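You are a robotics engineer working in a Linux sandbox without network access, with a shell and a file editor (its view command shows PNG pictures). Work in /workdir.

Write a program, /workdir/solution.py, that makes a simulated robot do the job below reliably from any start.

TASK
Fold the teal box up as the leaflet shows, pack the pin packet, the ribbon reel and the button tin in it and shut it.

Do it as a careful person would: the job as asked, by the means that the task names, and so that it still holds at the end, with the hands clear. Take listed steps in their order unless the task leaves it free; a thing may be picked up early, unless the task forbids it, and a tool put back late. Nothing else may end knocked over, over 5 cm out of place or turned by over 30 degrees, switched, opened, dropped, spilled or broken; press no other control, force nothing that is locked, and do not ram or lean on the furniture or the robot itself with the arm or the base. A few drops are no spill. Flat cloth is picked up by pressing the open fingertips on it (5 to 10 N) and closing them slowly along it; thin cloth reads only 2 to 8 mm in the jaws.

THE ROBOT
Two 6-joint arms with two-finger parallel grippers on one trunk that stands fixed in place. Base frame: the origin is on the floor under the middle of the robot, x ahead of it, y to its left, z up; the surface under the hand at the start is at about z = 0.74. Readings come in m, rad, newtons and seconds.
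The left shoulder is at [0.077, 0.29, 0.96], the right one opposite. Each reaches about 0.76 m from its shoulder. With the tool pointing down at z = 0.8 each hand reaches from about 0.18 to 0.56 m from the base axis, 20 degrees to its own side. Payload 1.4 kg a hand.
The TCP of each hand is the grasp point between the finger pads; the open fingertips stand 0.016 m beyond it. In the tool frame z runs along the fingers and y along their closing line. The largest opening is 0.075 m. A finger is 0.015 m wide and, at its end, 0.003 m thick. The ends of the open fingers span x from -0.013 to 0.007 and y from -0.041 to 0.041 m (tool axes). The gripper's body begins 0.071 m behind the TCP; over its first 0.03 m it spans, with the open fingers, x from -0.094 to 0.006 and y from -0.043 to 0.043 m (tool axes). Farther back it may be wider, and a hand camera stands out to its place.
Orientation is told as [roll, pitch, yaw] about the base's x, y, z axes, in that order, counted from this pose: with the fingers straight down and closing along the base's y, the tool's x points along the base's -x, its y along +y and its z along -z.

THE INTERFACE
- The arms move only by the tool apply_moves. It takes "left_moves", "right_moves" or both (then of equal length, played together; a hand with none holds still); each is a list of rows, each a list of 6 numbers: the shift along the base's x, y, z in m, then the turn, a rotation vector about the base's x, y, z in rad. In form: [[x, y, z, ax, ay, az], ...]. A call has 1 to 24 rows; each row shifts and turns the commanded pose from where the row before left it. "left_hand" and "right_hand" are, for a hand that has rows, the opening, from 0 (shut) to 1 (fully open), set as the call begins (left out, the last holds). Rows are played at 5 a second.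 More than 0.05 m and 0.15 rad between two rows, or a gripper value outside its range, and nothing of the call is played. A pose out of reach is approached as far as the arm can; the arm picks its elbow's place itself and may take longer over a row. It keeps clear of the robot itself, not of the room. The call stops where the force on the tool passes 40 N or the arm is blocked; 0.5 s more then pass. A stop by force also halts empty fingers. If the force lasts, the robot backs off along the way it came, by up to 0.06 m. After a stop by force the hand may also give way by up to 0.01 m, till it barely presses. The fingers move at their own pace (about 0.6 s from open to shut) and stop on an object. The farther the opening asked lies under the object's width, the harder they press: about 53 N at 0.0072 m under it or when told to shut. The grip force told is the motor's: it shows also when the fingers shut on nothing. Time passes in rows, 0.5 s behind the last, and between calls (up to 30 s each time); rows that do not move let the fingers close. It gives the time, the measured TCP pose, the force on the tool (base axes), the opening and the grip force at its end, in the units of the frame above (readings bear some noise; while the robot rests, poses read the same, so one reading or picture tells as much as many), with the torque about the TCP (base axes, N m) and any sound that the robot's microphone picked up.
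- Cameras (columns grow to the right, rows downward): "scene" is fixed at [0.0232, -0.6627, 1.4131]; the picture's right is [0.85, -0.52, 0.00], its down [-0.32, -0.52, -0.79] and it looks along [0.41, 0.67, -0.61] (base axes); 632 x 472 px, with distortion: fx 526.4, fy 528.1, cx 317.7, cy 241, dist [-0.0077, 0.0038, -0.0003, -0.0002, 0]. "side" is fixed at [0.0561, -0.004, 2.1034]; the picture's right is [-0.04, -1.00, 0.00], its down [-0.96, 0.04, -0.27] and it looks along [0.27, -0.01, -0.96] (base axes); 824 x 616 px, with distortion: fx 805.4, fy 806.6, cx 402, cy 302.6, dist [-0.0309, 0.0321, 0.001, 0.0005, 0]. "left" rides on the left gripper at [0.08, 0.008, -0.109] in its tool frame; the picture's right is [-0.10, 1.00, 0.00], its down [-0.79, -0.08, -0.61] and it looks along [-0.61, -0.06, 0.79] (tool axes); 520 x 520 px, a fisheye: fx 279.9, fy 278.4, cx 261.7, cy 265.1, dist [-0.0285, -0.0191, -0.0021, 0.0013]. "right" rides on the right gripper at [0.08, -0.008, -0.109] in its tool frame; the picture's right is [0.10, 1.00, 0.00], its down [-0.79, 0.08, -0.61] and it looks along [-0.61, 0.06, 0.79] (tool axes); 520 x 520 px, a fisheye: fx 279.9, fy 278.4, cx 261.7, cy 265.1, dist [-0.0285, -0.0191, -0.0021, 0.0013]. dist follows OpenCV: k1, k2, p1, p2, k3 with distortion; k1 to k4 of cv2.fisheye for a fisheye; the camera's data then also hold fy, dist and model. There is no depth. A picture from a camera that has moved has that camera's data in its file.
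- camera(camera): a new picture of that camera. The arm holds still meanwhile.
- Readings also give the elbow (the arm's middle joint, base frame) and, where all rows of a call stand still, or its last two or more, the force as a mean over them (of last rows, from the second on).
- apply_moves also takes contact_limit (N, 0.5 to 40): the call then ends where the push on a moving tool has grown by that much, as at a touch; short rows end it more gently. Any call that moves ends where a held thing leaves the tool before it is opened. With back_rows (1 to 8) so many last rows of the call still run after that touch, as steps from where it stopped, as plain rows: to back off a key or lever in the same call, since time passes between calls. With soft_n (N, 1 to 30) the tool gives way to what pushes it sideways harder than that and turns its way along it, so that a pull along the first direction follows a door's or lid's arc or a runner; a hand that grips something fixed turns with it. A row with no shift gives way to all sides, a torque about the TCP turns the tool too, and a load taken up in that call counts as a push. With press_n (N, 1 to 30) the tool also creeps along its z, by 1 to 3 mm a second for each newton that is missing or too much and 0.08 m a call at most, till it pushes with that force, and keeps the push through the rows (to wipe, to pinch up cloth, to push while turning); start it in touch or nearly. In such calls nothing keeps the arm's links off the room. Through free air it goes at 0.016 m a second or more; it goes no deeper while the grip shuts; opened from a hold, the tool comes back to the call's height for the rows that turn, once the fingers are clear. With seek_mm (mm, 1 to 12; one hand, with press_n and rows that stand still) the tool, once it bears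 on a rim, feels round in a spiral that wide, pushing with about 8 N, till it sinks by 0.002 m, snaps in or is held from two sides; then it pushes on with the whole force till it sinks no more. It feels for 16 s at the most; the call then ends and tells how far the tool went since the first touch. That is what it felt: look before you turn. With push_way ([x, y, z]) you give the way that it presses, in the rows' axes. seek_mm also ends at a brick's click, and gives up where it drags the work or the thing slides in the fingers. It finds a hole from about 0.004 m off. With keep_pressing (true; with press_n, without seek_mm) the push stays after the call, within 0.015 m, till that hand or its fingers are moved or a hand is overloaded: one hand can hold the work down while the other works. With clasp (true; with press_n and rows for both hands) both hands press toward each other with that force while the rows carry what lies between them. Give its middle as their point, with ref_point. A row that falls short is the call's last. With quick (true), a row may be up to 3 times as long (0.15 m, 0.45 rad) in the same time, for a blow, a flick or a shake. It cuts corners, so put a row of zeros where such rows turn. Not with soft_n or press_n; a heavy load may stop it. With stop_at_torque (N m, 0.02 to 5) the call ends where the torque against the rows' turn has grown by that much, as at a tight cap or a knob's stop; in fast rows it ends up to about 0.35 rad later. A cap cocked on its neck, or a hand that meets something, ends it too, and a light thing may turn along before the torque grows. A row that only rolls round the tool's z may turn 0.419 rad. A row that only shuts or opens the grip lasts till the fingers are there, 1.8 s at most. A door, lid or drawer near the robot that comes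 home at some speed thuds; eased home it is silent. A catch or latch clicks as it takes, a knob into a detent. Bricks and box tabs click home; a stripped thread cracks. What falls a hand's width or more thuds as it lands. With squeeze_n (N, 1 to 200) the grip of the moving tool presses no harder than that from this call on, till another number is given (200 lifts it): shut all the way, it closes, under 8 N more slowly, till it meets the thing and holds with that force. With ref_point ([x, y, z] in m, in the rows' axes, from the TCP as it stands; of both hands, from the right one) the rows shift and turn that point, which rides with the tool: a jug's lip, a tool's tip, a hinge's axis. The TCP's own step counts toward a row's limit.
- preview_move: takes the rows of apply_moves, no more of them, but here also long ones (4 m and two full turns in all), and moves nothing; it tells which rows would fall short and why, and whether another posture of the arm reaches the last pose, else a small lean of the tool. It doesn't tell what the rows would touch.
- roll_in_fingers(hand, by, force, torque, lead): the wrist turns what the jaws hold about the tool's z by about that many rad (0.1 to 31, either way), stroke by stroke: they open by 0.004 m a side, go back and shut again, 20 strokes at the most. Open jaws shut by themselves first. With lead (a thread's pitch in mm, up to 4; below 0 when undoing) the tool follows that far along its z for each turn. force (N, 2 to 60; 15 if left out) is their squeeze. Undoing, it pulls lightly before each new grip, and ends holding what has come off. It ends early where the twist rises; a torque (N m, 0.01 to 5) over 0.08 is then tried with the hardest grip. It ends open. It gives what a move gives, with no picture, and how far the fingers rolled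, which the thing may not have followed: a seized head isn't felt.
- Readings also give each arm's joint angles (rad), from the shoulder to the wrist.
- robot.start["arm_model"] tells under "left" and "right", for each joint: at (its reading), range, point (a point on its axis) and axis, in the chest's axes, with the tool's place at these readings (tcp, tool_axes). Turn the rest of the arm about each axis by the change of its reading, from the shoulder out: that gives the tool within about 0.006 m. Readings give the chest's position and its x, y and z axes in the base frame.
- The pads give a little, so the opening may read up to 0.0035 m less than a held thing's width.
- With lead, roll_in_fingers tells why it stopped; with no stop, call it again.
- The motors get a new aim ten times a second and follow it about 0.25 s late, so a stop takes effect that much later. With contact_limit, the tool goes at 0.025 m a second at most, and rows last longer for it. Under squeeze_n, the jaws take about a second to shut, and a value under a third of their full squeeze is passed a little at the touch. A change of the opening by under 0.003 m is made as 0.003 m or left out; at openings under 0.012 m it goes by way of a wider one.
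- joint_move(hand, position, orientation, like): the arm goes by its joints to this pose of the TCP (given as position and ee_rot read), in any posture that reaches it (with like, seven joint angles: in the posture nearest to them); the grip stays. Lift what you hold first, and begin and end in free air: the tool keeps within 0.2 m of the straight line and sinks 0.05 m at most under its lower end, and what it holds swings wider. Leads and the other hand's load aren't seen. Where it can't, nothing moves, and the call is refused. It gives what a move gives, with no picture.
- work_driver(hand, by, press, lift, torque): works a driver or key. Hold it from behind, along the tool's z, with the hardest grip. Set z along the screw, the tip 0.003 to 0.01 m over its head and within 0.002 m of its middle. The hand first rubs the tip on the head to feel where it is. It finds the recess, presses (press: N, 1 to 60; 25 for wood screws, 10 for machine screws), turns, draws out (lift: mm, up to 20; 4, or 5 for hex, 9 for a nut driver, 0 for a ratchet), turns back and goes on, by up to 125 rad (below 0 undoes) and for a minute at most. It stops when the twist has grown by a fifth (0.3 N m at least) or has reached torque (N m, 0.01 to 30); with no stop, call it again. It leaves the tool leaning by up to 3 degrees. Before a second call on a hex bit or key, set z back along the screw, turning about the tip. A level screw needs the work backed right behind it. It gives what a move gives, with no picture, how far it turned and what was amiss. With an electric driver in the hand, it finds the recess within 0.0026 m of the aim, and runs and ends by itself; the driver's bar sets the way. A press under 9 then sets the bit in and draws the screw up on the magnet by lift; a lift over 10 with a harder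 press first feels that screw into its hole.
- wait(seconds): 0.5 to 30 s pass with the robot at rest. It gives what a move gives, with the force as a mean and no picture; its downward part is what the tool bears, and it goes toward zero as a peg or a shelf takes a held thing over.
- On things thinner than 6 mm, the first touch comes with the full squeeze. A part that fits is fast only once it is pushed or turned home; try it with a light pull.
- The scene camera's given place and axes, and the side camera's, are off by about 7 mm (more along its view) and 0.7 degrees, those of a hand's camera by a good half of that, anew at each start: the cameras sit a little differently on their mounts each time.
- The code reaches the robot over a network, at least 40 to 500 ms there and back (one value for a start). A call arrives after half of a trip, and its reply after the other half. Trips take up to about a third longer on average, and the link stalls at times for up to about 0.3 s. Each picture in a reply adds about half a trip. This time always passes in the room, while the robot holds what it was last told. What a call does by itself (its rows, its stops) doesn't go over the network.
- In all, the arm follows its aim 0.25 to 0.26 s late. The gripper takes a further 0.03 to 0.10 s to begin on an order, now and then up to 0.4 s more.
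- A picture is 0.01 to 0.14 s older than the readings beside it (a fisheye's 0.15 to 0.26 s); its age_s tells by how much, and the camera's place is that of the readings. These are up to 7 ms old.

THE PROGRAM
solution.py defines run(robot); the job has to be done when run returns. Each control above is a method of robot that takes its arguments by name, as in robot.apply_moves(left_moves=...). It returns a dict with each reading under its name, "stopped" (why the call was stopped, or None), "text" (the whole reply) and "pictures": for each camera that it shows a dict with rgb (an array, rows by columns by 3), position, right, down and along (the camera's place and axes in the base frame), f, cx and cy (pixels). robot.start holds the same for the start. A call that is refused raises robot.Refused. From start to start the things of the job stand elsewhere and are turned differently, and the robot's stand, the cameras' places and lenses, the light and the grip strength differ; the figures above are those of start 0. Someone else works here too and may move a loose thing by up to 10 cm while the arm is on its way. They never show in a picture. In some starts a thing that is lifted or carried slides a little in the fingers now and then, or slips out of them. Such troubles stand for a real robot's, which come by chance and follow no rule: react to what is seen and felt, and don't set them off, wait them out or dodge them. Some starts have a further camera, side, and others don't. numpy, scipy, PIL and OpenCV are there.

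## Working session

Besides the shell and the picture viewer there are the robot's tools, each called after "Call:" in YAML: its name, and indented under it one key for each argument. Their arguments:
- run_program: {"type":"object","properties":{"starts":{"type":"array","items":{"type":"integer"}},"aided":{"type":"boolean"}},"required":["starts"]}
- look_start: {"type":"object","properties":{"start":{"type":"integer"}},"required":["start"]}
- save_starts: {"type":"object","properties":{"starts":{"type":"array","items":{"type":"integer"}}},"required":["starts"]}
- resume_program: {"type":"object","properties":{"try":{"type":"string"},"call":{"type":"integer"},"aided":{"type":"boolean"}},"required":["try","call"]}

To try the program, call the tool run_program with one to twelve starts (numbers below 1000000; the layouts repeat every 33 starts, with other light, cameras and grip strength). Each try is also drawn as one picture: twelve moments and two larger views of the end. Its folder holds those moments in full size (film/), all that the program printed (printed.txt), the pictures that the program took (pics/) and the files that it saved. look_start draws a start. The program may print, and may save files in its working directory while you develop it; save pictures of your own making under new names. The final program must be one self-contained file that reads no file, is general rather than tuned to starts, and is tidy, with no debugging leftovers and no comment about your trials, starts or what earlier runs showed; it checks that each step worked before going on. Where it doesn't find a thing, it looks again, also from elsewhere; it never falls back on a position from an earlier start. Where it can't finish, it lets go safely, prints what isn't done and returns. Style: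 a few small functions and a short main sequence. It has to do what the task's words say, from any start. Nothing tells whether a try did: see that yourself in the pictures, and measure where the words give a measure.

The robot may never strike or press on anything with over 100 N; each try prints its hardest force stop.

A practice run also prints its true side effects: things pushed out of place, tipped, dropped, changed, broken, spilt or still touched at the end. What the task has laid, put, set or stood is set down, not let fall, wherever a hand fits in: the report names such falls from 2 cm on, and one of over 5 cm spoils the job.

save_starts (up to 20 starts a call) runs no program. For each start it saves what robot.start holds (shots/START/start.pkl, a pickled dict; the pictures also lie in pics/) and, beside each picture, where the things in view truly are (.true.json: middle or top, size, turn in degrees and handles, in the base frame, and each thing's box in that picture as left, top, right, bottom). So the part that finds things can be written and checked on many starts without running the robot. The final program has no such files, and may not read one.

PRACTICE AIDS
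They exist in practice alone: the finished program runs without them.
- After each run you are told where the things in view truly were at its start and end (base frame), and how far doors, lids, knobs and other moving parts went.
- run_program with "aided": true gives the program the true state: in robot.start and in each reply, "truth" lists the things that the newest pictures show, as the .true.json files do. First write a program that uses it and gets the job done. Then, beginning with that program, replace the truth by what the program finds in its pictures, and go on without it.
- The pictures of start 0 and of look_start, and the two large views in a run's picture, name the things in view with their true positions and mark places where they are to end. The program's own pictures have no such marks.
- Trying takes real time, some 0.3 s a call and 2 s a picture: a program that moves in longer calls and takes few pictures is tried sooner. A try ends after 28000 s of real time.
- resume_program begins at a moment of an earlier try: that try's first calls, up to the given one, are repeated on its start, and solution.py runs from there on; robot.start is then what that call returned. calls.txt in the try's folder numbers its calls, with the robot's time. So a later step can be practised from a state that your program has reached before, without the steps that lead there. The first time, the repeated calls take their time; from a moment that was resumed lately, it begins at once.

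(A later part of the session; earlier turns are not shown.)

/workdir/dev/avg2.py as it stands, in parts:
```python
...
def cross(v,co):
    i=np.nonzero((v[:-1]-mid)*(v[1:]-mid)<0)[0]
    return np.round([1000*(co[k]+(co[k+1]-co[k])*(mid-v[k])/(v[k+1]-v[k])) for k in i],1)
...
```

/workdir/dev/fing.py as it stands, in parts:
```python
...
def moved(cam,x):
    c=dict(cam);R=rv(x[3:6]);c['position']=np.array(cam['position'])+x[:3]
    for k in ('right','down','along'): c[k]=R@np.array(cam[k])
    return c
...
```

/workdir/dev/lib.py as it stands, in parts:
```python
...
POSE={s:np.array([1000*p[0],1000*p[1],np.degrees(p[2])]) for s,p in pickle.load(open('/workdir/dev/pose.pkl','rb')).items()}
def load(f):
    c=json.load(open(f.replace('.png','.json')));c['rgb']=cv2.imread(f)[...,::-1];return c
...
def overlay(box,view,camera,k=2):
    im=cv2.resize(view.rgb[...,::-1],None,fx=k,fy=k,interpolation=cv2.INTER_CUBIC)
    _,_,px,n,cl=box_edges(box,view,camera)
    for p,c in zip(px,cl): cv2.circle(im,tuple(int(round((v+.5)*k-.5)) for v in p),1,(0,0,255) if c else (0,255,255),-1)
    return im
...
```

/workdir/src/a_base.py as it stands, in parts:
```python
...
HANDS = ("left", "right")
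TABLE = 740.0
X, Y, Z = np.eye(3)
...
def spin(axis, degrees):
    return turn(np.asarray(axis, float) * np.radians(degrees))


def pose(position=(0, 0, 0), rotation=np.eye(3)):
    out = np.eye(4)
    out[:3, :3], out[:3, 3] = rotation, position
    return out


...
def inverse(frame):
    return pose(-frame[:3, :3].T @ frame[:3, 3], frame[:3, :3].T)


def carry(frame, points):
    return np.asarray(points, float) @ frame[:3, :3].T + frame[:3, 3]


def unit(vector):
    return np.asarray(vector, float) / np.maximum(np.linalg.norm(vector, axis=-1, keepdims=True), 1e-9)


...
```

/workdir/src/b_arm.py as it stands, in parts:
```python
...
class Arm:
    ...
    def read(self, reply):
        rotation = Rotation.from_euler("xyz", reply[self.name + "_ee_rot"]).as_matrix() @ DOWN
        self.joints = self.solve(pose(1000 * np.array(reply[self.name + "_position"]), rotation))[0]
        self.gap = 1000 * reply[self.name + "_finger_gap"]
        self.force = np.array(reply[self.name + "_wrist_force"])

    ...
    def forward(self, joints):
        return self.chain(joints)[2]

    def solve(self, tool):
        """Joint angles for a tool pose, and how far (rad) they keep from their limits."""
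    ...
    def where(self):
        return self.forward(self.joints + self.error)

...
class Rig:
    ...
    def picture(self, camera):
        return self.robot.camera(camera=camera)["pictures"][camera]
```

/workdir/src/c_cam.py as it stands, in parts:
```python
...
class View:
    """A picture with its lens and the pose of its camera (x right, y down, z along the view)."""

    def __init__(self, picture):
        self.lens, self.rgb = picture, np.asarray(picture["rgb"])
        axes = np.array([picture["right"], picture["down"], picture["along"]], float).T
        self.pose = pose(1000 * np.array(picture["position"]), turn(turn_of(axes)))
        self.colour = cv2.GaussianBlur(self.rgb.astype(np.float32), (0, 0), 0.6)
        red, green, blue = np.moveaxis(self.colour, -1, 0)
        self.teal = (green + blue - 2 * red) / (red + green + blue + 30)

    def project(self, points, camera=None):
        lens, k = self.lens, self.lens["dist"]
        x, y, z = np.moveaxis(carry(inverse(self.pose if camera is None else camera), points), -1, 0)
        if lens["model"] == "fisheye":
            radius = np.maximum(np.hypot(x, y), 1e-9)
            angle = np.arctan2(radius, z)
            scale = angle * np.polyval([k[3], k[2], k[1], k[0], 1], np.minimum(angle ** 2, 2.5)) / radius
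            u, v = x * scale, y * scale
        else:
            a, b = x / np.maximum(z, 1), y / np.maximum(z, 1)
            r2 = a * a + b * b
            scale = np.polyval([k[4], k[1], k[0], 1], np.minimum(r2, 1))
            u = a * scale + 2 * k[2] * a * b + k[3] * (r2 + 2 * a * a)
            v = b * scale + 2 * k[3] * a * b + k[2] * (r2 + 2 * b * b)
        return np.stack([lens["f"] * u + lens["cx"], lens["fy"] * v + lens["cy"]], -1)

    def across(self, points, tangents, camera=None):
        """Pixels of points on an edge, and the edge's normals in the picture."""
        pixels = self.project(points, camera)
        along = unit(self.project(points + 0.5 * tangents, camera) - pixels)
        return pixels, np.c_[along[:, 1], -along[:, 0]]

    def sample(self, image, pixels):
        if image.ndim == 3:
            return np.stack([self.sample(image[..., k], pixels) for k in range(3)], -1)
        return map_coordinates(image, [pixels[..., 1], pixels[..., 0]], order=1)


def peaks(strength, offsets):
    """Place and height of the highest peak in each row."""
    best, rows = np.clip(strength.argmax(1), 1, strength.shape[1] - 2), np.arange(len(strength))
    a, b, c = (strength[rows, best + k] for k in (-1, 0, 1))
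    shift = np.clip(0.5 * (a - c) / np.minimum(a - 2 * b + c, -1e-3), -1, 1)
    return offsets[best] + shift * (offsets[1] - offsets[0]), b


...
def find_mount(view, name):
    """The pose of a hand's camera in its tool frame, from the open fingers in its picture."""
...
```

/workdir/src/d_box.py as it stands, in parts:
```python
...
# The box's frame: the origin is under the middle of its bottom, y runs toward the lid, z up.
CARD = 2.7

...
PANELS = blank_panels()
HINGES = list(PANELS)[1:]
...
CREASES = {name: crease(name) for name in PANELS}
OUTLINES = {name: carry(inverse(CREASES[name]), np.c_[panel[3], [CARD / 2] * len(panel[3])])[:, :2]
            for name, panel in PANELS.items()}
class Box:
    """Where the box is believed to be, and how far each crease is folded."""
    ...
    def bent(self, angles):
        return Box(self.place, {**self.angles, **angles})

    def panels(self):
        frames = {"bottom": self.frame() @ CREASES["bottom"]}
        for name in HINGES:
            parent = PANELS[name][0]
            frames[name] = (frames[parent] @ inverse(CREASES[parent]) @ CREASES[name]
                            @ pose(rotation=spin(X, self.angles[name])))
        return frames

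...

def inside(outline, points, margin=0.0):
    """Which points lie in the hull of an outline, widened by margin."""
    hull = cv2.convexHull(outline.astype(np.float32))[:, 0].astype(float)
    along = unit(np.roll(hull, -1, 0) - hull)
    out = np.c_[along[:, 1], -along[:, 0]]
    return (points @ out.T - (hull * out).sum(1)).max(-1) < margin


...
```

```bash
cd /workdir; cp -r src old/src2; cp -r dev old/dev2; python3 - <<'E'
import re
s=open('src/c_cam.py').read()
old=s[s.index('        self.colour = cv2.Gauss'):s.index('    def project')]
new='''        self.colour = cv2.GaussianBlur(self.rgb.astype(np.float32), (0, 0), 0.6)
        grey = np.median(self.colour[455:500, 225:295], axis=(0, 1))   # the gripper's body
        self.colour *= grey.mean() / grey
        red, green, blue = np.moveaxis(self.colour, -1, 0)
        self.teal = (green + blue - 2 * red) / (red + green + blue + 30)
        dull = (np.abs(self.teal - 0.01) < 0.12) & (self.colour.max(-1) < 1.9 * grey.mean() + 10)
        square = np.ones((5, 5), np.uint8)
        self.blind = cv2.dilate(cv2.morphologyEx(dull.astype(np.uint8), cv2.MORPH_OPEN, square), square)
        self.card = np.where(self.teal > 0.14, 1, self.blind - 1.0).astype(np.float32)

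'''
s=s.replace(old,new).replace('"""A picture with its lens and the pose of its camera (x right, y down, z along the view)."""','"""A hand camera\'s picture; card is 1 on the teal box, 0 on the robot\'s dark parts and -1 elsewhere."""')
a=s.index('        axes = np.array([picture["right"]');b=s.index('        self.colour = cv2.Gauss');s=s[:a]+s[b:]
a=s.index('    def project');b=s.index('    def across')
s=s[:a]+'''    def project(self, points, camera):
        """Pixels of points, for a camera's pose (x right, y down, z along the view)."""
        lens, k = self.lens, self.lens["dist"]
        x, y, z = np.moveaxis(carry(inverse(camera), points), -1, 0)
        radius = np.maximum(np.hypot(x, y), 1e-9)
        angle = np.arctan2(radius, z)
        scale = angle * np.polyval([k[3], k[2], k[1], k[0], 1], np.minimum(angle ** 2, 2.5)) / radius
        return np.stack([lens["f"] * x * scale + lens["cx"], lens["fy"] * y * scale + lens["cy"]], -1)

'''+s[b:]
s=s.replace('def across(self, points, tangents, camera=None)','def across(self, points, tangents, camera)')
open('src/c_cam.py','w').write(s)
s=open('src/d_box.py').read()
s=s[:s.index('def inside(')].rstrip()+'\n'
s=s.replace('''    def panels(self):''','''    def moved(self, place):
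        return Box(place, self.angles)

    def panels(self):''').replace('''            parent = PANELS[name][0]
            frames[name] = (frames[parent] @ inverse(CREASES[parent]) @ CREASES[name]
                            @ pose(rotation=spin(X, self.angles[name])))
''','''            frames[name] = frames[PANELS[name][0]] @ JOINTS[name] @ pose(rotation=spin(X, self.angles[name]))
''').replace('''OUTLINES = {''','''JOINTS = {name: inverse(CREASES[PANELS[name][0]]) @ CREASES[name] for name in HINGES}
OUTLINES = {''')
open('src/d_box.py','w').write(s)
E
cat > src/e_see.py <<'E'


# ---------------------------------------------------------------- seeing the box

def hull_sides(outline):
    hull = cv2.convexHull(outline.astype(np.float32))[:, 0].astype(float)
    along = unit(np.roll(hull, -1, 0) - hull)
    out = np.c_[along[:, 1], -along[:, 0]]
    return out, (hull * out).sum(1)


def border_points(name, spacing=4.0):
    """Points round a panel in its own frame, the outward normals there, and which lie on cut edges."""
    outline, points, normals = OUTLINES[name], [], []
    for a, b in zip(outline, np.roll(outline, -1, 0)):
        length = np.linalg.norm(b - a)
        if length > 6:
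            along, count = (b - a) / length, int(length / spacing)
            points += [a + along * (1.5 + (length - 3) * (k + 0.5) / count) for k in range(count)]
            normals += [(along[1], -along[0])] * count
    points, cut = np.pad(points, ((0, 0), (0, 1))), np.ones(len(points), bool)
    for other in HINGES:
        if name in (other, PANELS[other][0]):
            x, y, _ = (points if other == name else carry(inverse(JOINTS[other]), points)).T
            root = OUTLINES[other][np.abs(OUTLINES[other][:, 1]) < 0.1, 0]
            cut &= (np.abs(y) > 0.1) | (x < root.min()) | (x > root.max())
    return points, np.pad(normals, ((0, 0), (0, 1))), cut


HULLS = {name: hull_sides(OUTLINES[name]) for name in PANELS}
BORDERS = {name: border_points(name) for name in PANELS}


def first_hit(frames, eye, points):
    """How far along the ray from eye to each point (1 is at the point) the box is first met."""
    nearest = np.full(len(points), np.inf)
    for name, frame in frames.items():
        start, rays = carry(inverse(frame), eye), (points - eye) @ frame[:3, :3]
        for face in (-CARD / 2, CARD / 2):
            share = (face - start[2]) / (rays[:, 2] + 1e-9)
            beyond = (start[:2] + share[:, None] * rays[:, :2]) @ HULLS[name][0].T - HULLS[name][1]
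            nearest = np.where((share > 0) & (beyond.max(1) < 0), np.minimum(nearest, share), nearest)
    return nearest


def box_edges(box, view, camera):
    """Where teal should end in a picture: the panel, the place in it, the pixel and the way out of the teal."""
    frames, eye, parts = box.panels(), camera[:3, 3], []
    for index, (name, frame) in enumerate(frames.items()):
        points, out, cut = BORDERS[name]
        seen_from = carry(inverse(frame), eye)
        rays, near = seen_from - points, np.sign(seen_from[2]) * CARD / 2 * Z
        width = CARD * view.lens["f"] * (unit(rays) * out).sum(1) / np.linalg.norm(rays, axis=1)
        along = np.cross(Z, out)
        aside = unit(np.cross(along, rays))
        aside *= np.sign((aside * out).sum(1))[:, None]
        parts.append([np.full(len(points), index), cut, width, points + near, points - near,
                      carry(frame, points + near), carry(frame, points - near),
                      along @ frame[:3, :3].T, aside @ frame[:3, :3].T])
    panel, cut, width, near, far, near_at, far_at, along, aside = (np.concatenate(part) for part in zip(*parts))
    rim = np.where((width > 0)[:, None], far_at, near_at)
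    distance = np.linalg.norm(rim - eye, axis=1)
    beyond = rim + aside * (2.5 * distance / view.lens["f"])[:, None]
    hits = first_hit(frames, eye, np.r_[beyond, (rim + beyond) / 2, near_at - 0.3 * aside]).reshape(3, -1)
    behind, before = (hits[:2].min(0) - 1) * distance, (hits[2] - 1) * distance
    clear, shown = np.isinf(behind), (behind > 6) & (before > -6)
    brown = shown & cut & (width > 1.2)
    outer = ~cut & (width > 0)
    keep = np.r_[(shown & clear & ~outer) | brown, (shown & clear & outer) | (brown & ~clear)]
    world, way = np.r_[near_at, far_at], np.r_[aside, np.where(clear[:, None], aside, -aside)]
    pixels, normals = view.across(world, np.r_[along, along], camera)
    normals *= np.sign(((view.project(world + way, camera) - pixels) * normals).sum(1))[:, None]
    keep &= (pixels > 3).all(1) & (pixels < np.array(view.rgb.shape[1::-1]) - 4).all(1)
    keep &= view.sample(view.blind, pixels) == 0
    return np.r_[panel, panel][keep], np.r_[near, far][keep], pixels[keep], normals[keep]


def teal_ends(view, pixels, normals, reach):
    """For each pixel, how far along its normal the teal ends, and whether it does so within reach."""
    offsets = np.arange(-reach - 2, reach + 2.1, 0.5)
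    line = pixels[:, None] + normals[:, None] * offsets[:, None]
    teal, red = view.sample(view.teal, line), view.sample(view.colour[..., 0], line)
    drop = teal[:, :-8] - np.minimum(teal[:, 8:], teal[:, 6:-2])
    border = (teal[:, :-8] > 0.16) & (drop > 0.13) & (view.sample(view.blind, line[:, 4:-4]) == 0)
    rise = np.minimum((red[:, 5:-3] - red[:, 3:-5]) / (red[:, 4:-4] + 100), 0.5)
    offset, height = peaks(rise * border * (1 - 0.4 * (offsets[4:-4] / reach) ** 2), offsets[4:-4])
    return offset, height > 0.025


def agreement(box, view, camera):
    """How many of the box's edge points the picture bears out, and how many it does not."""
    _, _, pixels, normals = box_edges(box, view, camera)
    found = teal_ends(view, pixels, normals, 1.5)[1]
    return np.array([found.sum(), (~found).sum()])


def table_points(middle, half, cell, height):
    steps = np.arange(-half, half + 0.1, cell)
    return np.stack(np.broadcast_arrays(middle[0] + steps[:, None], middle[1] + steps, height), -1)


def search_box(box, view, camera, reach, yaws, cell=3.0):
    """The place, within reach and among these turns, where the box's outline covers the most teal."""
    half, middle = 258.0, carry(box.frame(), MIDDLE)
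    points = table_points(middle, half + reach, cell, TABLE + CARD)
    seen = view.sample(view.card, view.project(points, camera)) * (points[..., 0] < TABLE_FAR)
    eye, best = camera[:3, 3], (-np.inf, box)
    for yaw in yaws:
        trial = centred(box, middle, box.place[2] + yaw)
        mask = np.zeros((int(2 * half / cell) + 1,) * 2, np.uint8)
        for name, frame in trial.panels().items():
            rays = carry(frame, np.pad(OUTLINES[name], ((0, 0), (0, 1)))) - eye
            shadow = eye + rays * ((TABLE + CARD - eye[2]) / np.minimum(rays[:, 2], -20))[:, None]
            cv2.fillPoly(mask, [np.round(16 * (shadow - middle + half)[:, 1::-1] / cell).astype(np.int32)], 1, shift=4)
        scores = cv2.matchTemplate(seen.astype(np.float32), mask.astype(np.float32), cv2.TM_CCORR)
        shift = cell * np.array(np.unravel_index(scores.argmax(), scores.shape)) - reach
        if scores.max() > best[0]:
            best = scores.max(), box.moved(trial.place + np.r_[shift, 0])
    return best[1]


def fit_box(box, view, camera_at, spreads, reaches, ignored=()):
    """Fit the arm's six errors, the box's place and its hinges to a picture; spreads are their priors."""
    def state(x):
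        x = x * spreads
        return Box(box.place + x[6:9], dict(zip(HINGES, angles + x[9:]))), camera_at(x[:6])

    def misses(x):
        trial, camera = state(x)
        frames = np.array(list(trial.panels().values()))[panel]
        world = np.einsum("kij,kj->ki", frames[:, :3, :3], local) + frames[:, :3, 3]
        return ((view.project(world, camera) - found) * normals).sum(1)

    x, angles = np.zeros(len(spreads)), np.array([box.angles[name] for name in HINGES])
    for reach in reaches:
        trial, camera = state(x)
        panel, local, pixels, normals = box_edges(trial, view, camera)
        offset, good = teal_ends(view, pixels, normals, reach)
        good &= ~np.isin(np.array(list(PANELS))[panel], ignored)
        panel, local, normals = panel[good], local[good], normals[good]
        found = pixels[good] + normals * offset[good, None]
        miss = misses(x)
        slope = np.array([(misses(x + 1e-3 * e) - miss) / 1e-3 if e @ spreads else 0 * miss for e in np.eye(len(x))]).T
        step = np.zeros(len(x))
        for scale in np.maximum(reach * np.array([0.6, 0.4, 0.3, 0.2, 0.15, 0.15]), 0.7):
            weight = 1 / (1 + ((miss + slope @ step) / scale) ** 2) ** 2 / max(1.5, scale) ** 2
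            step = -np.linalg.solve(slope.T @ (weight[:, None] * slope) + np.eye(len(x)), slope.T @ (weight * miss) + x)
        x = x + step
    return state(x)[0], (x * spreads)[:6]


def see_box(box, view, camera_at, arm_spread, place_spread, guesses):
    """The box and the arm's error that explain a picture; guesses are the folds that it may have now."""
    unsure = [name for name in HINGES if any(name in guess for guess in guesses)]
    ignored = [name for name in HINGES if set(lineage(name)) & set(unsure)]
    rigid = np.r_[[arm_spread] * 6, place_spread, place_spread, place_spread / 3, [0] * len(HINGES)]
    box, error = fit_box(box, view, camera_at, rigid, (20, 12, 7, 4, 3), ignored)
    if guesses:
        box = max((box.bent(guess) for guess in guesses), key=lambda b: agreement(b, view, camera_at(error)) @ [1, -1])
    spreads = np.r_[rigid[:9] / 2, [5 if name in unsure else 2 * (box.angles[name] > 4) for name in HINGES]]
    box, more = fit_box(box, view, lambda x: camera_at(error + x), spreads, (5, 3, 2, 2))
    return box, error + more, agreement(box, view, camera_at(error + more))
E
cat >> src/d_box.py <<'E'


def centred(box, middle, yaw):
    """The box turned to yaw, with the middle of its blank at a point."""
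    return box.moved(np.r_[(middle[:2] - (spin(Z, yaw) @ MIDDLE)[:2]), yaw])


def lineage(name):
    return [name] + lineage(PANELS[name][0]) if name else []
E
sed -i 's/^CARD = 2.7$/CARD = 2.7\nMIDDLE = np.array([0, 65.0, 0])/' src/d_box.py
sed -i 's/^TABLE = 740.0$/TABLE, TABLE_FAR = 740.0, 780.0/' src/a_base.py
python3 - <<'E'
s=open('/workdir/dev/lib.py').read()
s=s.replace("_,_,px,n,cl=box_edges(box,view,camera)","_,_,px,n=box_edges(box,view,camera);cl=teal_ends(view,px,n,1.5)[1]")
open('/workdir/dev/lib.py','w').write(s)
E
cat > dev/t2.py <<'E'
from lib import *
import time
for s in range(33):
    st=start(s);o=[]
    for h in ('right',):
        t0=time.process_time();a=Arm(h,st);v=View(st['pictures'][h]);a.mount,q=find_mount(v,h);cam=lambda x:a.forward(a.joints+x)@a.mount
        b=search_box(Box((420,-150,-90)),v,cam(0),240,np.arange(-180,180,4))
        b0=b;b,e,n=see_box(b,v,cam,0.04,30,[])
        d=b.place-POSE[s];d[2]=(d[2]+180)%360-180
        print(s,h[0],round(q,2),b.place-b0.place,d,n,(1000*e).round(),round(time.process_time()-t0,1))
        if s<6: cv2.imwrite(f'../view/o{s}.png',overlay(b,v,cam(e)))
E
cd dev; python3 t2.py
```

```text
0 r 0.17 [ 0.3 -4.4 -0.2] [-2.7 -0.7  0.2] [276  10] [ 3. -8. -5. 17. 11. -1.] 1.4
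1 r 0.2 [ 9.2 -1.3  1.3] [ 1.6 -3.1 -1.9] [274   0] [ 3. -4. -3. -8. 20.  1.] 1.4
2 r 0.29 [19.1 17.  -2.7] [9.7 4.9 0.6] [287   2] [ -9. -10.  -3. -33. -30.   2.] 1.4
3 r 0.26 [15.8  7.8 -0.5] [ 8.9 -0.1 -1.3] [283   4] [  4.  -1.  -4. -29.  14.   1.] 1.3
4 r 0.25 [14.8 -0.5 -0.7] [7.3 0.5 1.2] [303   2] [  8.  -2.  -4. -19.  35.  -2.] 1.4
5 r 0.2 [  9.1 -11.2   2.2] [ -2.9 -12.6  -3.3] [271   0] [ 8. -7. -5. 10. 41. -0.] 1.4
6 r 0.14 [19.6 -5.   0.8] [ 7.6 -4.7 -4.3] [298   0] [  9.  -7.  -6. -22.  43.   1.] 1.4
7 r 0.27 [-5.5  8.8 -1.9] [-3.5 -2.  -1.6] [232   2] [ -6. -10.  -6.   8. -27.   0.] 1.4
8 r 0.19 [26.4 18.2 -1.3] [  7.8 -21.5  -6. ] [253   0] [ -4. -10.  -6. -56.  13.   7.] 1.4
9 r 0.19 [-22.3   5.4  -1.8] [-9.1  9.3  4.8] [266   1] [ -5.  -6.  -7.  44. -22.  -0.] 1.5
10 r 0.2 [19.4  5.5 -1.4] [ 8.3 -6.2 -2.3] [259   1] [  5.  -4.  -4. -31.  23.   0.] 1.5
11 r 0.18 [-31.1 -32.2   2.7] [-12.   17.6   4.1] [280   0] [ 15.   5.  -3.  82.  15. -12.] 1.6
12 r 0.16 [-6.6  2.1  0.7] [0.6 6.  1.5] [274   0] [ -4.  -3.  -2.   7. -12.   0.] 1.4
13 r 0.16 [ 7.4 -5.6 -1.7] [-3.6 -6.4 -3.5] [277   0] [ 6. -7. -4.  4. 18. -2.] 1.3
14 r 0.15 [-22.9 -11.9   1.9] [-12.2  -0.3  -0.9] [262   0] [ 1. -4.  1. 46. -4. -2.] 1.5
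15 r 0.22 [3.  6.6 0.9] [-2.2  6.   2. ] [264   0] [ -5.  -9.  -6.   5. -15.   2.] 1.5
16 r 0.17 [-12.2  -1.1  -0.3] [-3.5  6.6  1.9] [268   0] [ 0. -2. -3. 25. -4. -1.] 1.5
17 r 0.17 [31.5 -4.8  2.3] [13.2  2.4  1.4] [297   1] [  8. -11.  -6. -28.  50.   4.] 1.5
18 r 0.2 [-19.7 -27.1  -0.1] [-14.2  -1.7   0.5] [267   0] [11. -5. -1. 56. 39. -3.] 1.4
19 r 0.18 [-1.5  6.2 -1.3] [4.4 2.6 0.8] [306   0] [-2.  1. -0. -7. -9. -1.] 1.5
20 r 0.24 [-8.   8.7 -2.9] [2.  8.1 2.1] [296   0] [ -6.  -6.  -4.   5. -25.  -1.] 1.5
21 r 0.16 [-0.5 18.3 -0.1] [3.5 5.8 2. ] [286   3] [-11.  -5.  -4.  -9. -50.   1.] 1.4
22 r 0.2 [ 5.2 -0.3  0.9] [-0.2 -3.3 -0.2] [254   0] [ 1. -7. -4.  4.  8.  1.] 1.5
23 r 0.16 [ 4.3 -8.6  1. ] [2.2 2.1 1.2] [280   0] [ 6. -1. -2. -2. 31. -0.] 1.4
24 r 0.18 [-6.4 -3.5  0.8] [-2.9 -7.5 -2.6] [201   0] [-1. -4. -1. 15. -3. -0.] 1.5
25 r 0.17 [ -0.3 -10.4  -0.4] [-2.8  5.8  1.2] [263   0] [ 8. -5. -4. 12. 18. -3.] 1.5
26 r 0.15 [12.1 11.6 -0.3] [9.  0.3 0.4] [267   1] [ -5.  -7.  -6. -29. -13.   2.] 1.5
27 r 0.18 [-2.1 16.7 -0. ] [1.4 8.7 2.3] [270   0] [-12.  -5.  -3.  -1. -39.   2.] 1.5
28 r 0.23 [-0.5 -0.2 -0. ] [-1.7 -2.9 -0.5] [223   0] [ 0. -5. -3.  7.  7. -0.] 1.5
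29 r 0.18 [-51.5 -18.   -4. ] [-14.   15.9  -0.4] [219   0] [  0.  18.   5.  66. -14.  -4.] 0.9
30 r 0.17 [ 5.  -8.7  3.2] [-0.3 -5.6 -1.5] [234   1] [ 5. -3. -1.  7. 22.  1.] 1.0
31 r 0.15 [-26.   -3.   -1.2] [-7.5  7.2  1. ] [258   0] [ -6.  -3.  -1.  35. -29.  -4.] 1.1
32 r 0.16 [10.  28.5 -3.6] [10.4 10.8  5.5] [278   1] [-11.  -9.  -5. -27. -43.  -0.] 1.1
```

```bash
cd /workdir/dev; python3 - <<'E'
from lib import *
tr=pickle.load(open('trays.pkl','rb'));ims=[]
for s in (0,30,10,8,14,27,1,19):
    st=start(s);h='left';a=Arm(h,st);v=View(st['pictures'][h]);a.mount,q=find_mount(v,h);cam=a.forward(a.joints)@a.mount
    P=table_points(tr[s]['goods tray'][0],170,1,766);im=v.sample(v.colour,v.project(P,cam))[::-1,::-1];ims.append(np.clip(im,0,255).astype(np.uint8)[...,::-1])
cv2.imwrite('../view/s1.png',np.vstack([np.hstack(ims[:4]),np.hstack(ims[4:])]))
E
```

```text
Traceback (most recent call last):
  File "<stdin>", line 5, in <module>
KeyError: 'goods tray'
```

View /workdir/view/s1.png

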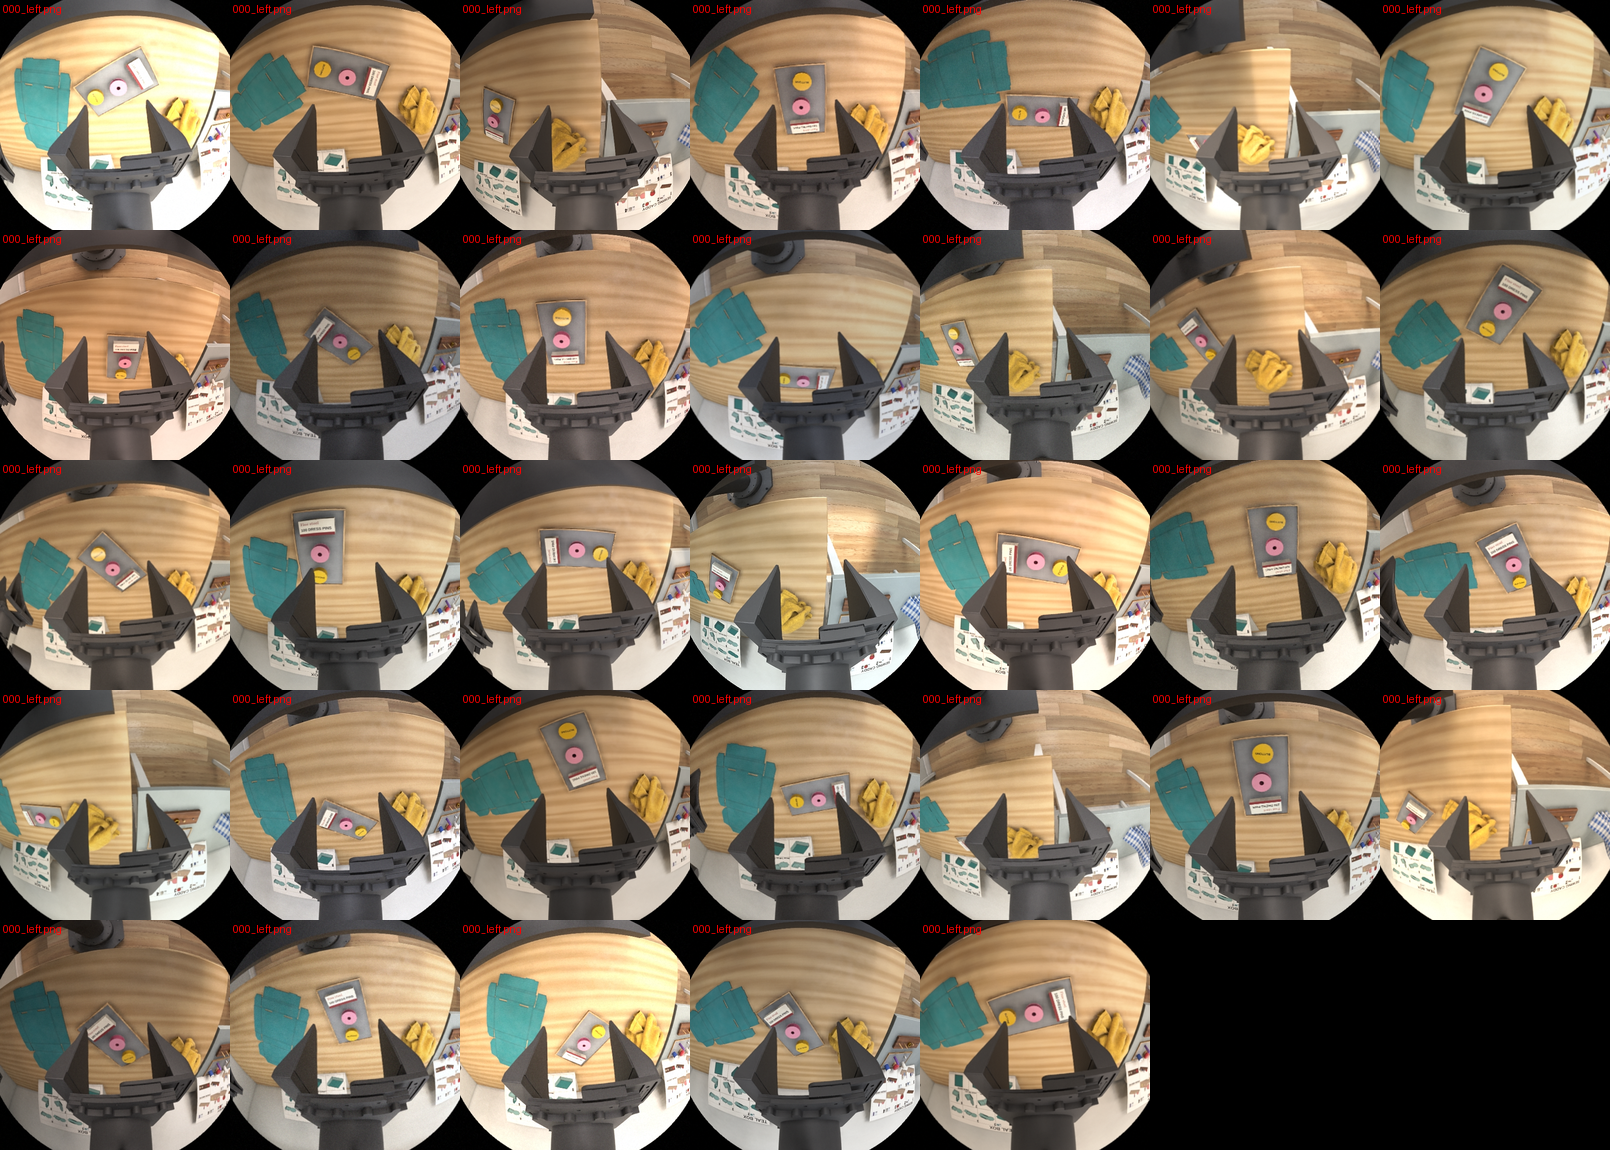

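```bash
cd /workdir/dev; python3 - <<'E'
from lib import *
tr=pickle.load(open('trays.pkl','rb'));ims=[]
for s in range(33):
    if len(tr[s])<4: print(s,list(tr[s]))
for s in (0,30,10,8,14,27,1,19):
    st=start(s);h='left';a=Arm(h,st);v=View(st['pictures'][h]);a.mount,q=find_mount(v,h);cam=a.forward(a.joints)@a.mount
    P=table_points(np.mean([t[0] for t in tr[s].values()],0),150,1,766);im=v.sample(v.colour,v.project(P,cam))[::-1,::-1];ims.append(np.clip(im,0,255).astype(np.uint8)[...,::-1])
cv2.imwrite('../view/s2.png',np.vstack([np.hstack(ims[:4]),np.hstack(ims[4:])]))
E
```

```text
4 ['pin packet', 'ribbon reel', 'button tin']
5 ['pin packet', 'ribbon reel', 'button tin']
10 ['pin packet', 'ribbon reel', 'button tin']
25 ['pin packet', 'ribbon reel', 'button tin']
27 ['pin packet', 'ribbon reel', 'button tin']
```

View /workdir/view/s2.png

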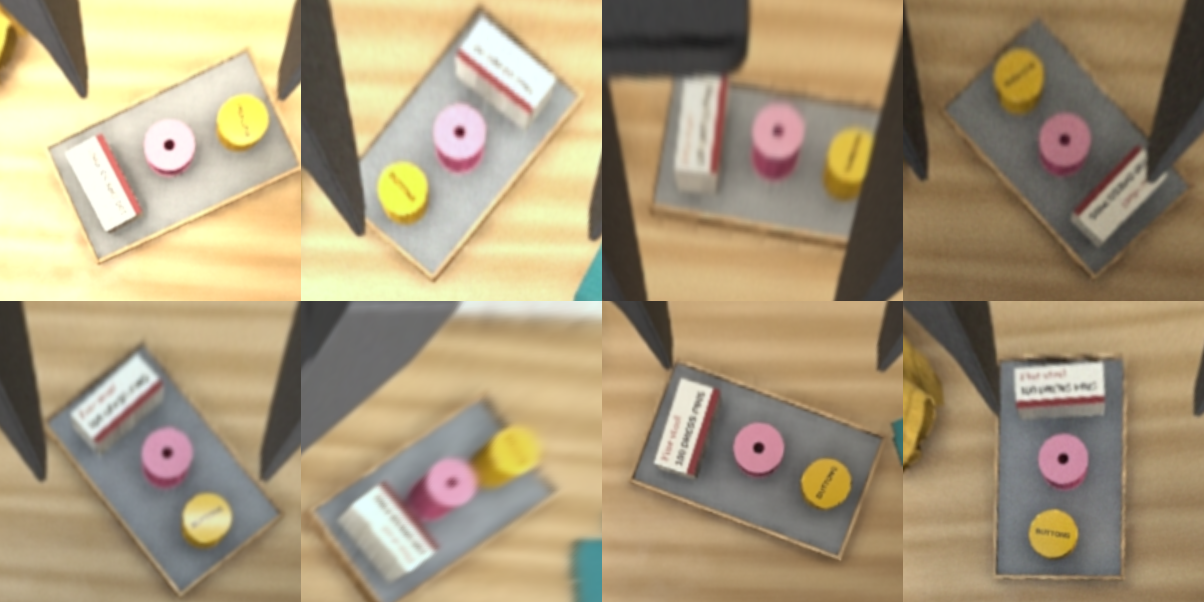

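```bash
cd /workdir; cat > src/f_goods.py <<'E'


# ---------------------------------------------------------------- seeing the goods

PACKET, REEL, TIN = "pin packet", "ribbon reel", "button tin"
SIZES = {PACKET: (90, 42), REEL: (50, 50), TIN: (49, 49)}
TALL, TRAY = 20.0, 6.0


def colour_mark(name, colours):
    """How much each pixel looks like the packet's red stripe, the reel's pink or the tin's yellow."""
    red, green, blue = np.moveaxis(colours / (colours.sum(-1, keepdims=True) + 30), -1, 0)
    if name == PACKET:
        return np.clip((np.minimum(red - green, red + blue - 2 * green) - 0.06) / 0.1, 0, 1)
    if name == REEL:
        return np.maximum(np.clip((np.minimum(red, blue) - green - 0.005) / 0.03, 0, 1), 0.6 * (colours.min(-1) > 228))
    return np.clip((np.minimum(red, green) - blue - 0.135) / 0.06, 0, 1)


def edge_ways(image):
    """The direction of the edge at each pixel as cosine and sine of twice its angle, faded where it is weak."""
    du, dv = (cv2.Sobel(image, cv2.CV_32F, *order).reshape(*image.shape[:2], -1) / 8 for order in ((0, 1), (1, 0)))
    uu, vv, uv = (du * du).sum(-1), (dv * dv).sum(-1), (du * dv).sum(-1)
    return np.stack([uu - vv, 2 * uv], -1) / (uu + vv + 0.03 ** 2)[..., None]


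def top_template(name, yaw, cell):
    """The outline of a thing's top, and where its colour mark lies."""
    x, y, _ = np.moveaxis(table_points((0, 0), 54, cell, 0.0) @ spin(Z, yaw), -1, 0)
    length, width = SIZES[name]
    if name == PACKET:
        beyond, mark = np.maximum(np.abs(x) - length / 2, np.abs(y) - width / 2), (np.abs(x) < 42) & (np.abs(y + 17) < 3)
    else:
        beyond = np.hypot(x, y) - width / 2
        mark = beyond < -3
    band = np.clip(1 - np.abs(beyond) / (1.5 * cell), 0, 1)
    outline = edge_ways(beyond.astype(np.float32)) * band[..., None] / band.sum()
    return outline.astype(np.float32), (mark / mark.sum()).astype(np.float32)


def match_top(name, view, camera, middle, reach, yaws, cell):
    points = table_points(middle, reach + 54, cell, middle[2] + TALL / 2)
    colours = cv2.GaussianBlur(view.sample(view.colour, view.project(points, camera)), (0, 0), 0.7)
    edges, marks = edge_ways(np.log(colours + 40) * (2 / cell)), colour_mark(name, colours) * (points[..., 0] < TABLE_FAR)
    best = (-np.inf, None)
    for yaw in yaws if name == PACKET else [0]:
        outline, mark = top_template(name, yaw, cell)
        scores = (cv2.matchTemplate(edges, outline, cv2.TM_CCORR)
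                  * np.clip(2 * cv2.matchTemplate(marks.astype(np.float32), mark, cv2.TM_CCORR), 0, 1))
        if scores.max() > best[0]:
            shift = cell * np.array(np.unravel_index(scores.argmax(), scores.shape)) - reach
            best = scores.max(), (middle + np.r_[shift, 0], yaw)
    return best


def see_thing(name, view, camera, middle, reach):
    """How well a thing is seen within reach of a point, and its pose."""
    _, (middle, yaw) = match_top(name, view, camera, middle, reach, range(0, 360, 6), 2)
    score, (middle, yaw) = match_top(name, view, camera, middle, 5, yaw + np.arange(-4, 5), 1)
    return score, pose(middle, spin(Z, yaw))
E
cat > dev/t3.py <<'E'
from lib import *
import time
tr=pickle.load(open('trays.pkl','rb'))
for s in range(33):
    st=start(s);h='left';a=Arm(h,st);v=View(st['pictures'][h]);a.mount,q=find_mount(v,h);cam=a.forward(a.joints)@a.mount;o=[];t0=time.process_time()
    for n in SIZES:
        sc,T=see_thing(n,v,cam,np.array([470,100,756.]),300);d=T[:2,3]-tr[s][n][0][:2]
        o.append(f'{sc:.2f} {d.round()}'+(f' {(np.degrees(np.arctan2(T[1,0],T[0,0]))-tr[s][n][1]+180)%360-180:.0f}' if n==PACKET else ''))
    print(s,*[x.ljust(24) for x in o],round(q,2),round(time.process_time()-t0,1))
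E
cd dev; python3 t3.py
```

```text
0 0.88 [  2. -20.] -3      0.93 [  2. -21.]         0.95 [  0. -23.]         0.24 2.4
1 0.88 [-2. -5.] 2         0.98 [ 0. -4.]           0.96 [ 0. -5.]           0.17 2.4
2 0.84 [18. -7.] -1        0.96 [14. -4.]           0.76 [11.  1.]           0.21 2.4
3 0.88 [21.  1.] 3         0.96 [16. -3.]           0.94 [11. -5.]           0.19 2.4
4 0.53 [-34. -10.] 0       0.92 [-27.  -6.]         0.91 [-23.  -5.]         0.19 2.4
5 0.09 [-48.  34.] -56     0.18 [-42. -88.]         0.41 [-134.  129.]       0.21 2.7
6 0.75 [ 1. -8.] -1        0.97 [ 2. -5.]           0.97 [ 2. -4.]           0.19 2.6
7 0.88 [ -3. -20.] -4      0.96 [ -3. -26.]         0.80 [ -7. -32.]         0.2 2.7
8 0.70 [ 10. -13.] -3      0.96 [ 15. -15.]         0.90 [ 17. -16.]         0.21 2.5
9 0.87 [-1.  8.] -1        0.97 [0. 6.]             0.91 [-3.  7.]           0.19 2.6
10 0.78 [ 17. -22.] 2       0.63 [ 15. -26.]         0.75 [  9. -23.]         0.17 2.4
11 0.81 [ -7. -18.] 0       0.94 [ -6. -18.]         0.82 [ -8. -14.]         0.19 2.9
12 0.79 [14. 30.] 5         0.94 [10. 33.]           0.64 [-5. 44.]           0.26 2.5
13 0.90 [-1.  9.] -1        0.98 [-3.  8.]           0.94 [-6.  7.]           0.24 2.9
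14 0.86 [ -4. -15.] -1      0.96 [ -4. -13.]         0.50 [118. 267.]         0.29 2.4
15 0.92 [ 0. -5.] -3        0.97 [ 0. -8.]           0.66 [ -1. -10.]         0.2 2.8
16 0.92 [3. 0.] 2           0.97 [-1.  0.]           0.92 [-7.  1.]           0.2 2.9
17 0.81 [-16.  12.] -5      0.93 [-16.   9.]         0.80 [-19.   9.]         0.76 2.8
18 0.75 [-5. -6.] -6        0.97 [ 3. -7.]           0.86 [  8. -11.]         0.21 2.3
19 0.90 [-8.  2.] 7         0.97 [-7. -6.]           0.96 [ -7. -12.]         0.22 2.9
20 0.91 [ 9. -3.] 3         0.97 [9. 1.]             0.89 [10.  6.]           0.23 2.1
21 0.33 [-11. 107.] -21     0.85 [-18.  31.]         0.84 [-18.  25.]         0.19 2.2
22 0.87 [8. 3.] 2           0.90 [3. 5.]             0.89 [1. 8.]             0.18 2.2
23 0.89 [-5.  0.] 4         0.98 [-4. -4.]           0.97 [-3. -6.]           0.18 2.4
24 0.67 [-4.  1.] 3         0.96 [-5.  1.]           0.94 [-6.  1.]           0.24 2.7
25 0.00 [-550. -145.] 165   0.00 [-33.  77.]         0.42 [-114.  205.]       0.17 2.1
26 0.91 [  9. -18.] -1      0.98 [  6. -14.]         0.98 [  5. -11.]         0.18 3.1
27 0.39 [  8. -50.] -100    0.91 [-34.  -3.]         0.72 [-42.   0.]         0.24 2.6
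28 0.74 [-4. -2.] -3        0.97 [-3. -3.]           0.88 [-4. -5.]           0.26 2.2
29 0.91 [-8.  6.] 1         0.95 [-10.   7.]         0.87 [-13.   8.]         0.2 3.1
30 0.73 [26. -6.] -1        0.91 [22. -4.]           0.91 [16. -3.]           0.22 2.9
31 0.86 [-21.  -7.] -8      0.96 [-18. -15.]         0.84 [-19. -25.]         0.21 3.0
32 0.81 [-3. -2.] 0         0.97 [-2. -2.]           0.74 [-2. -1.]           0.14 3.1
```

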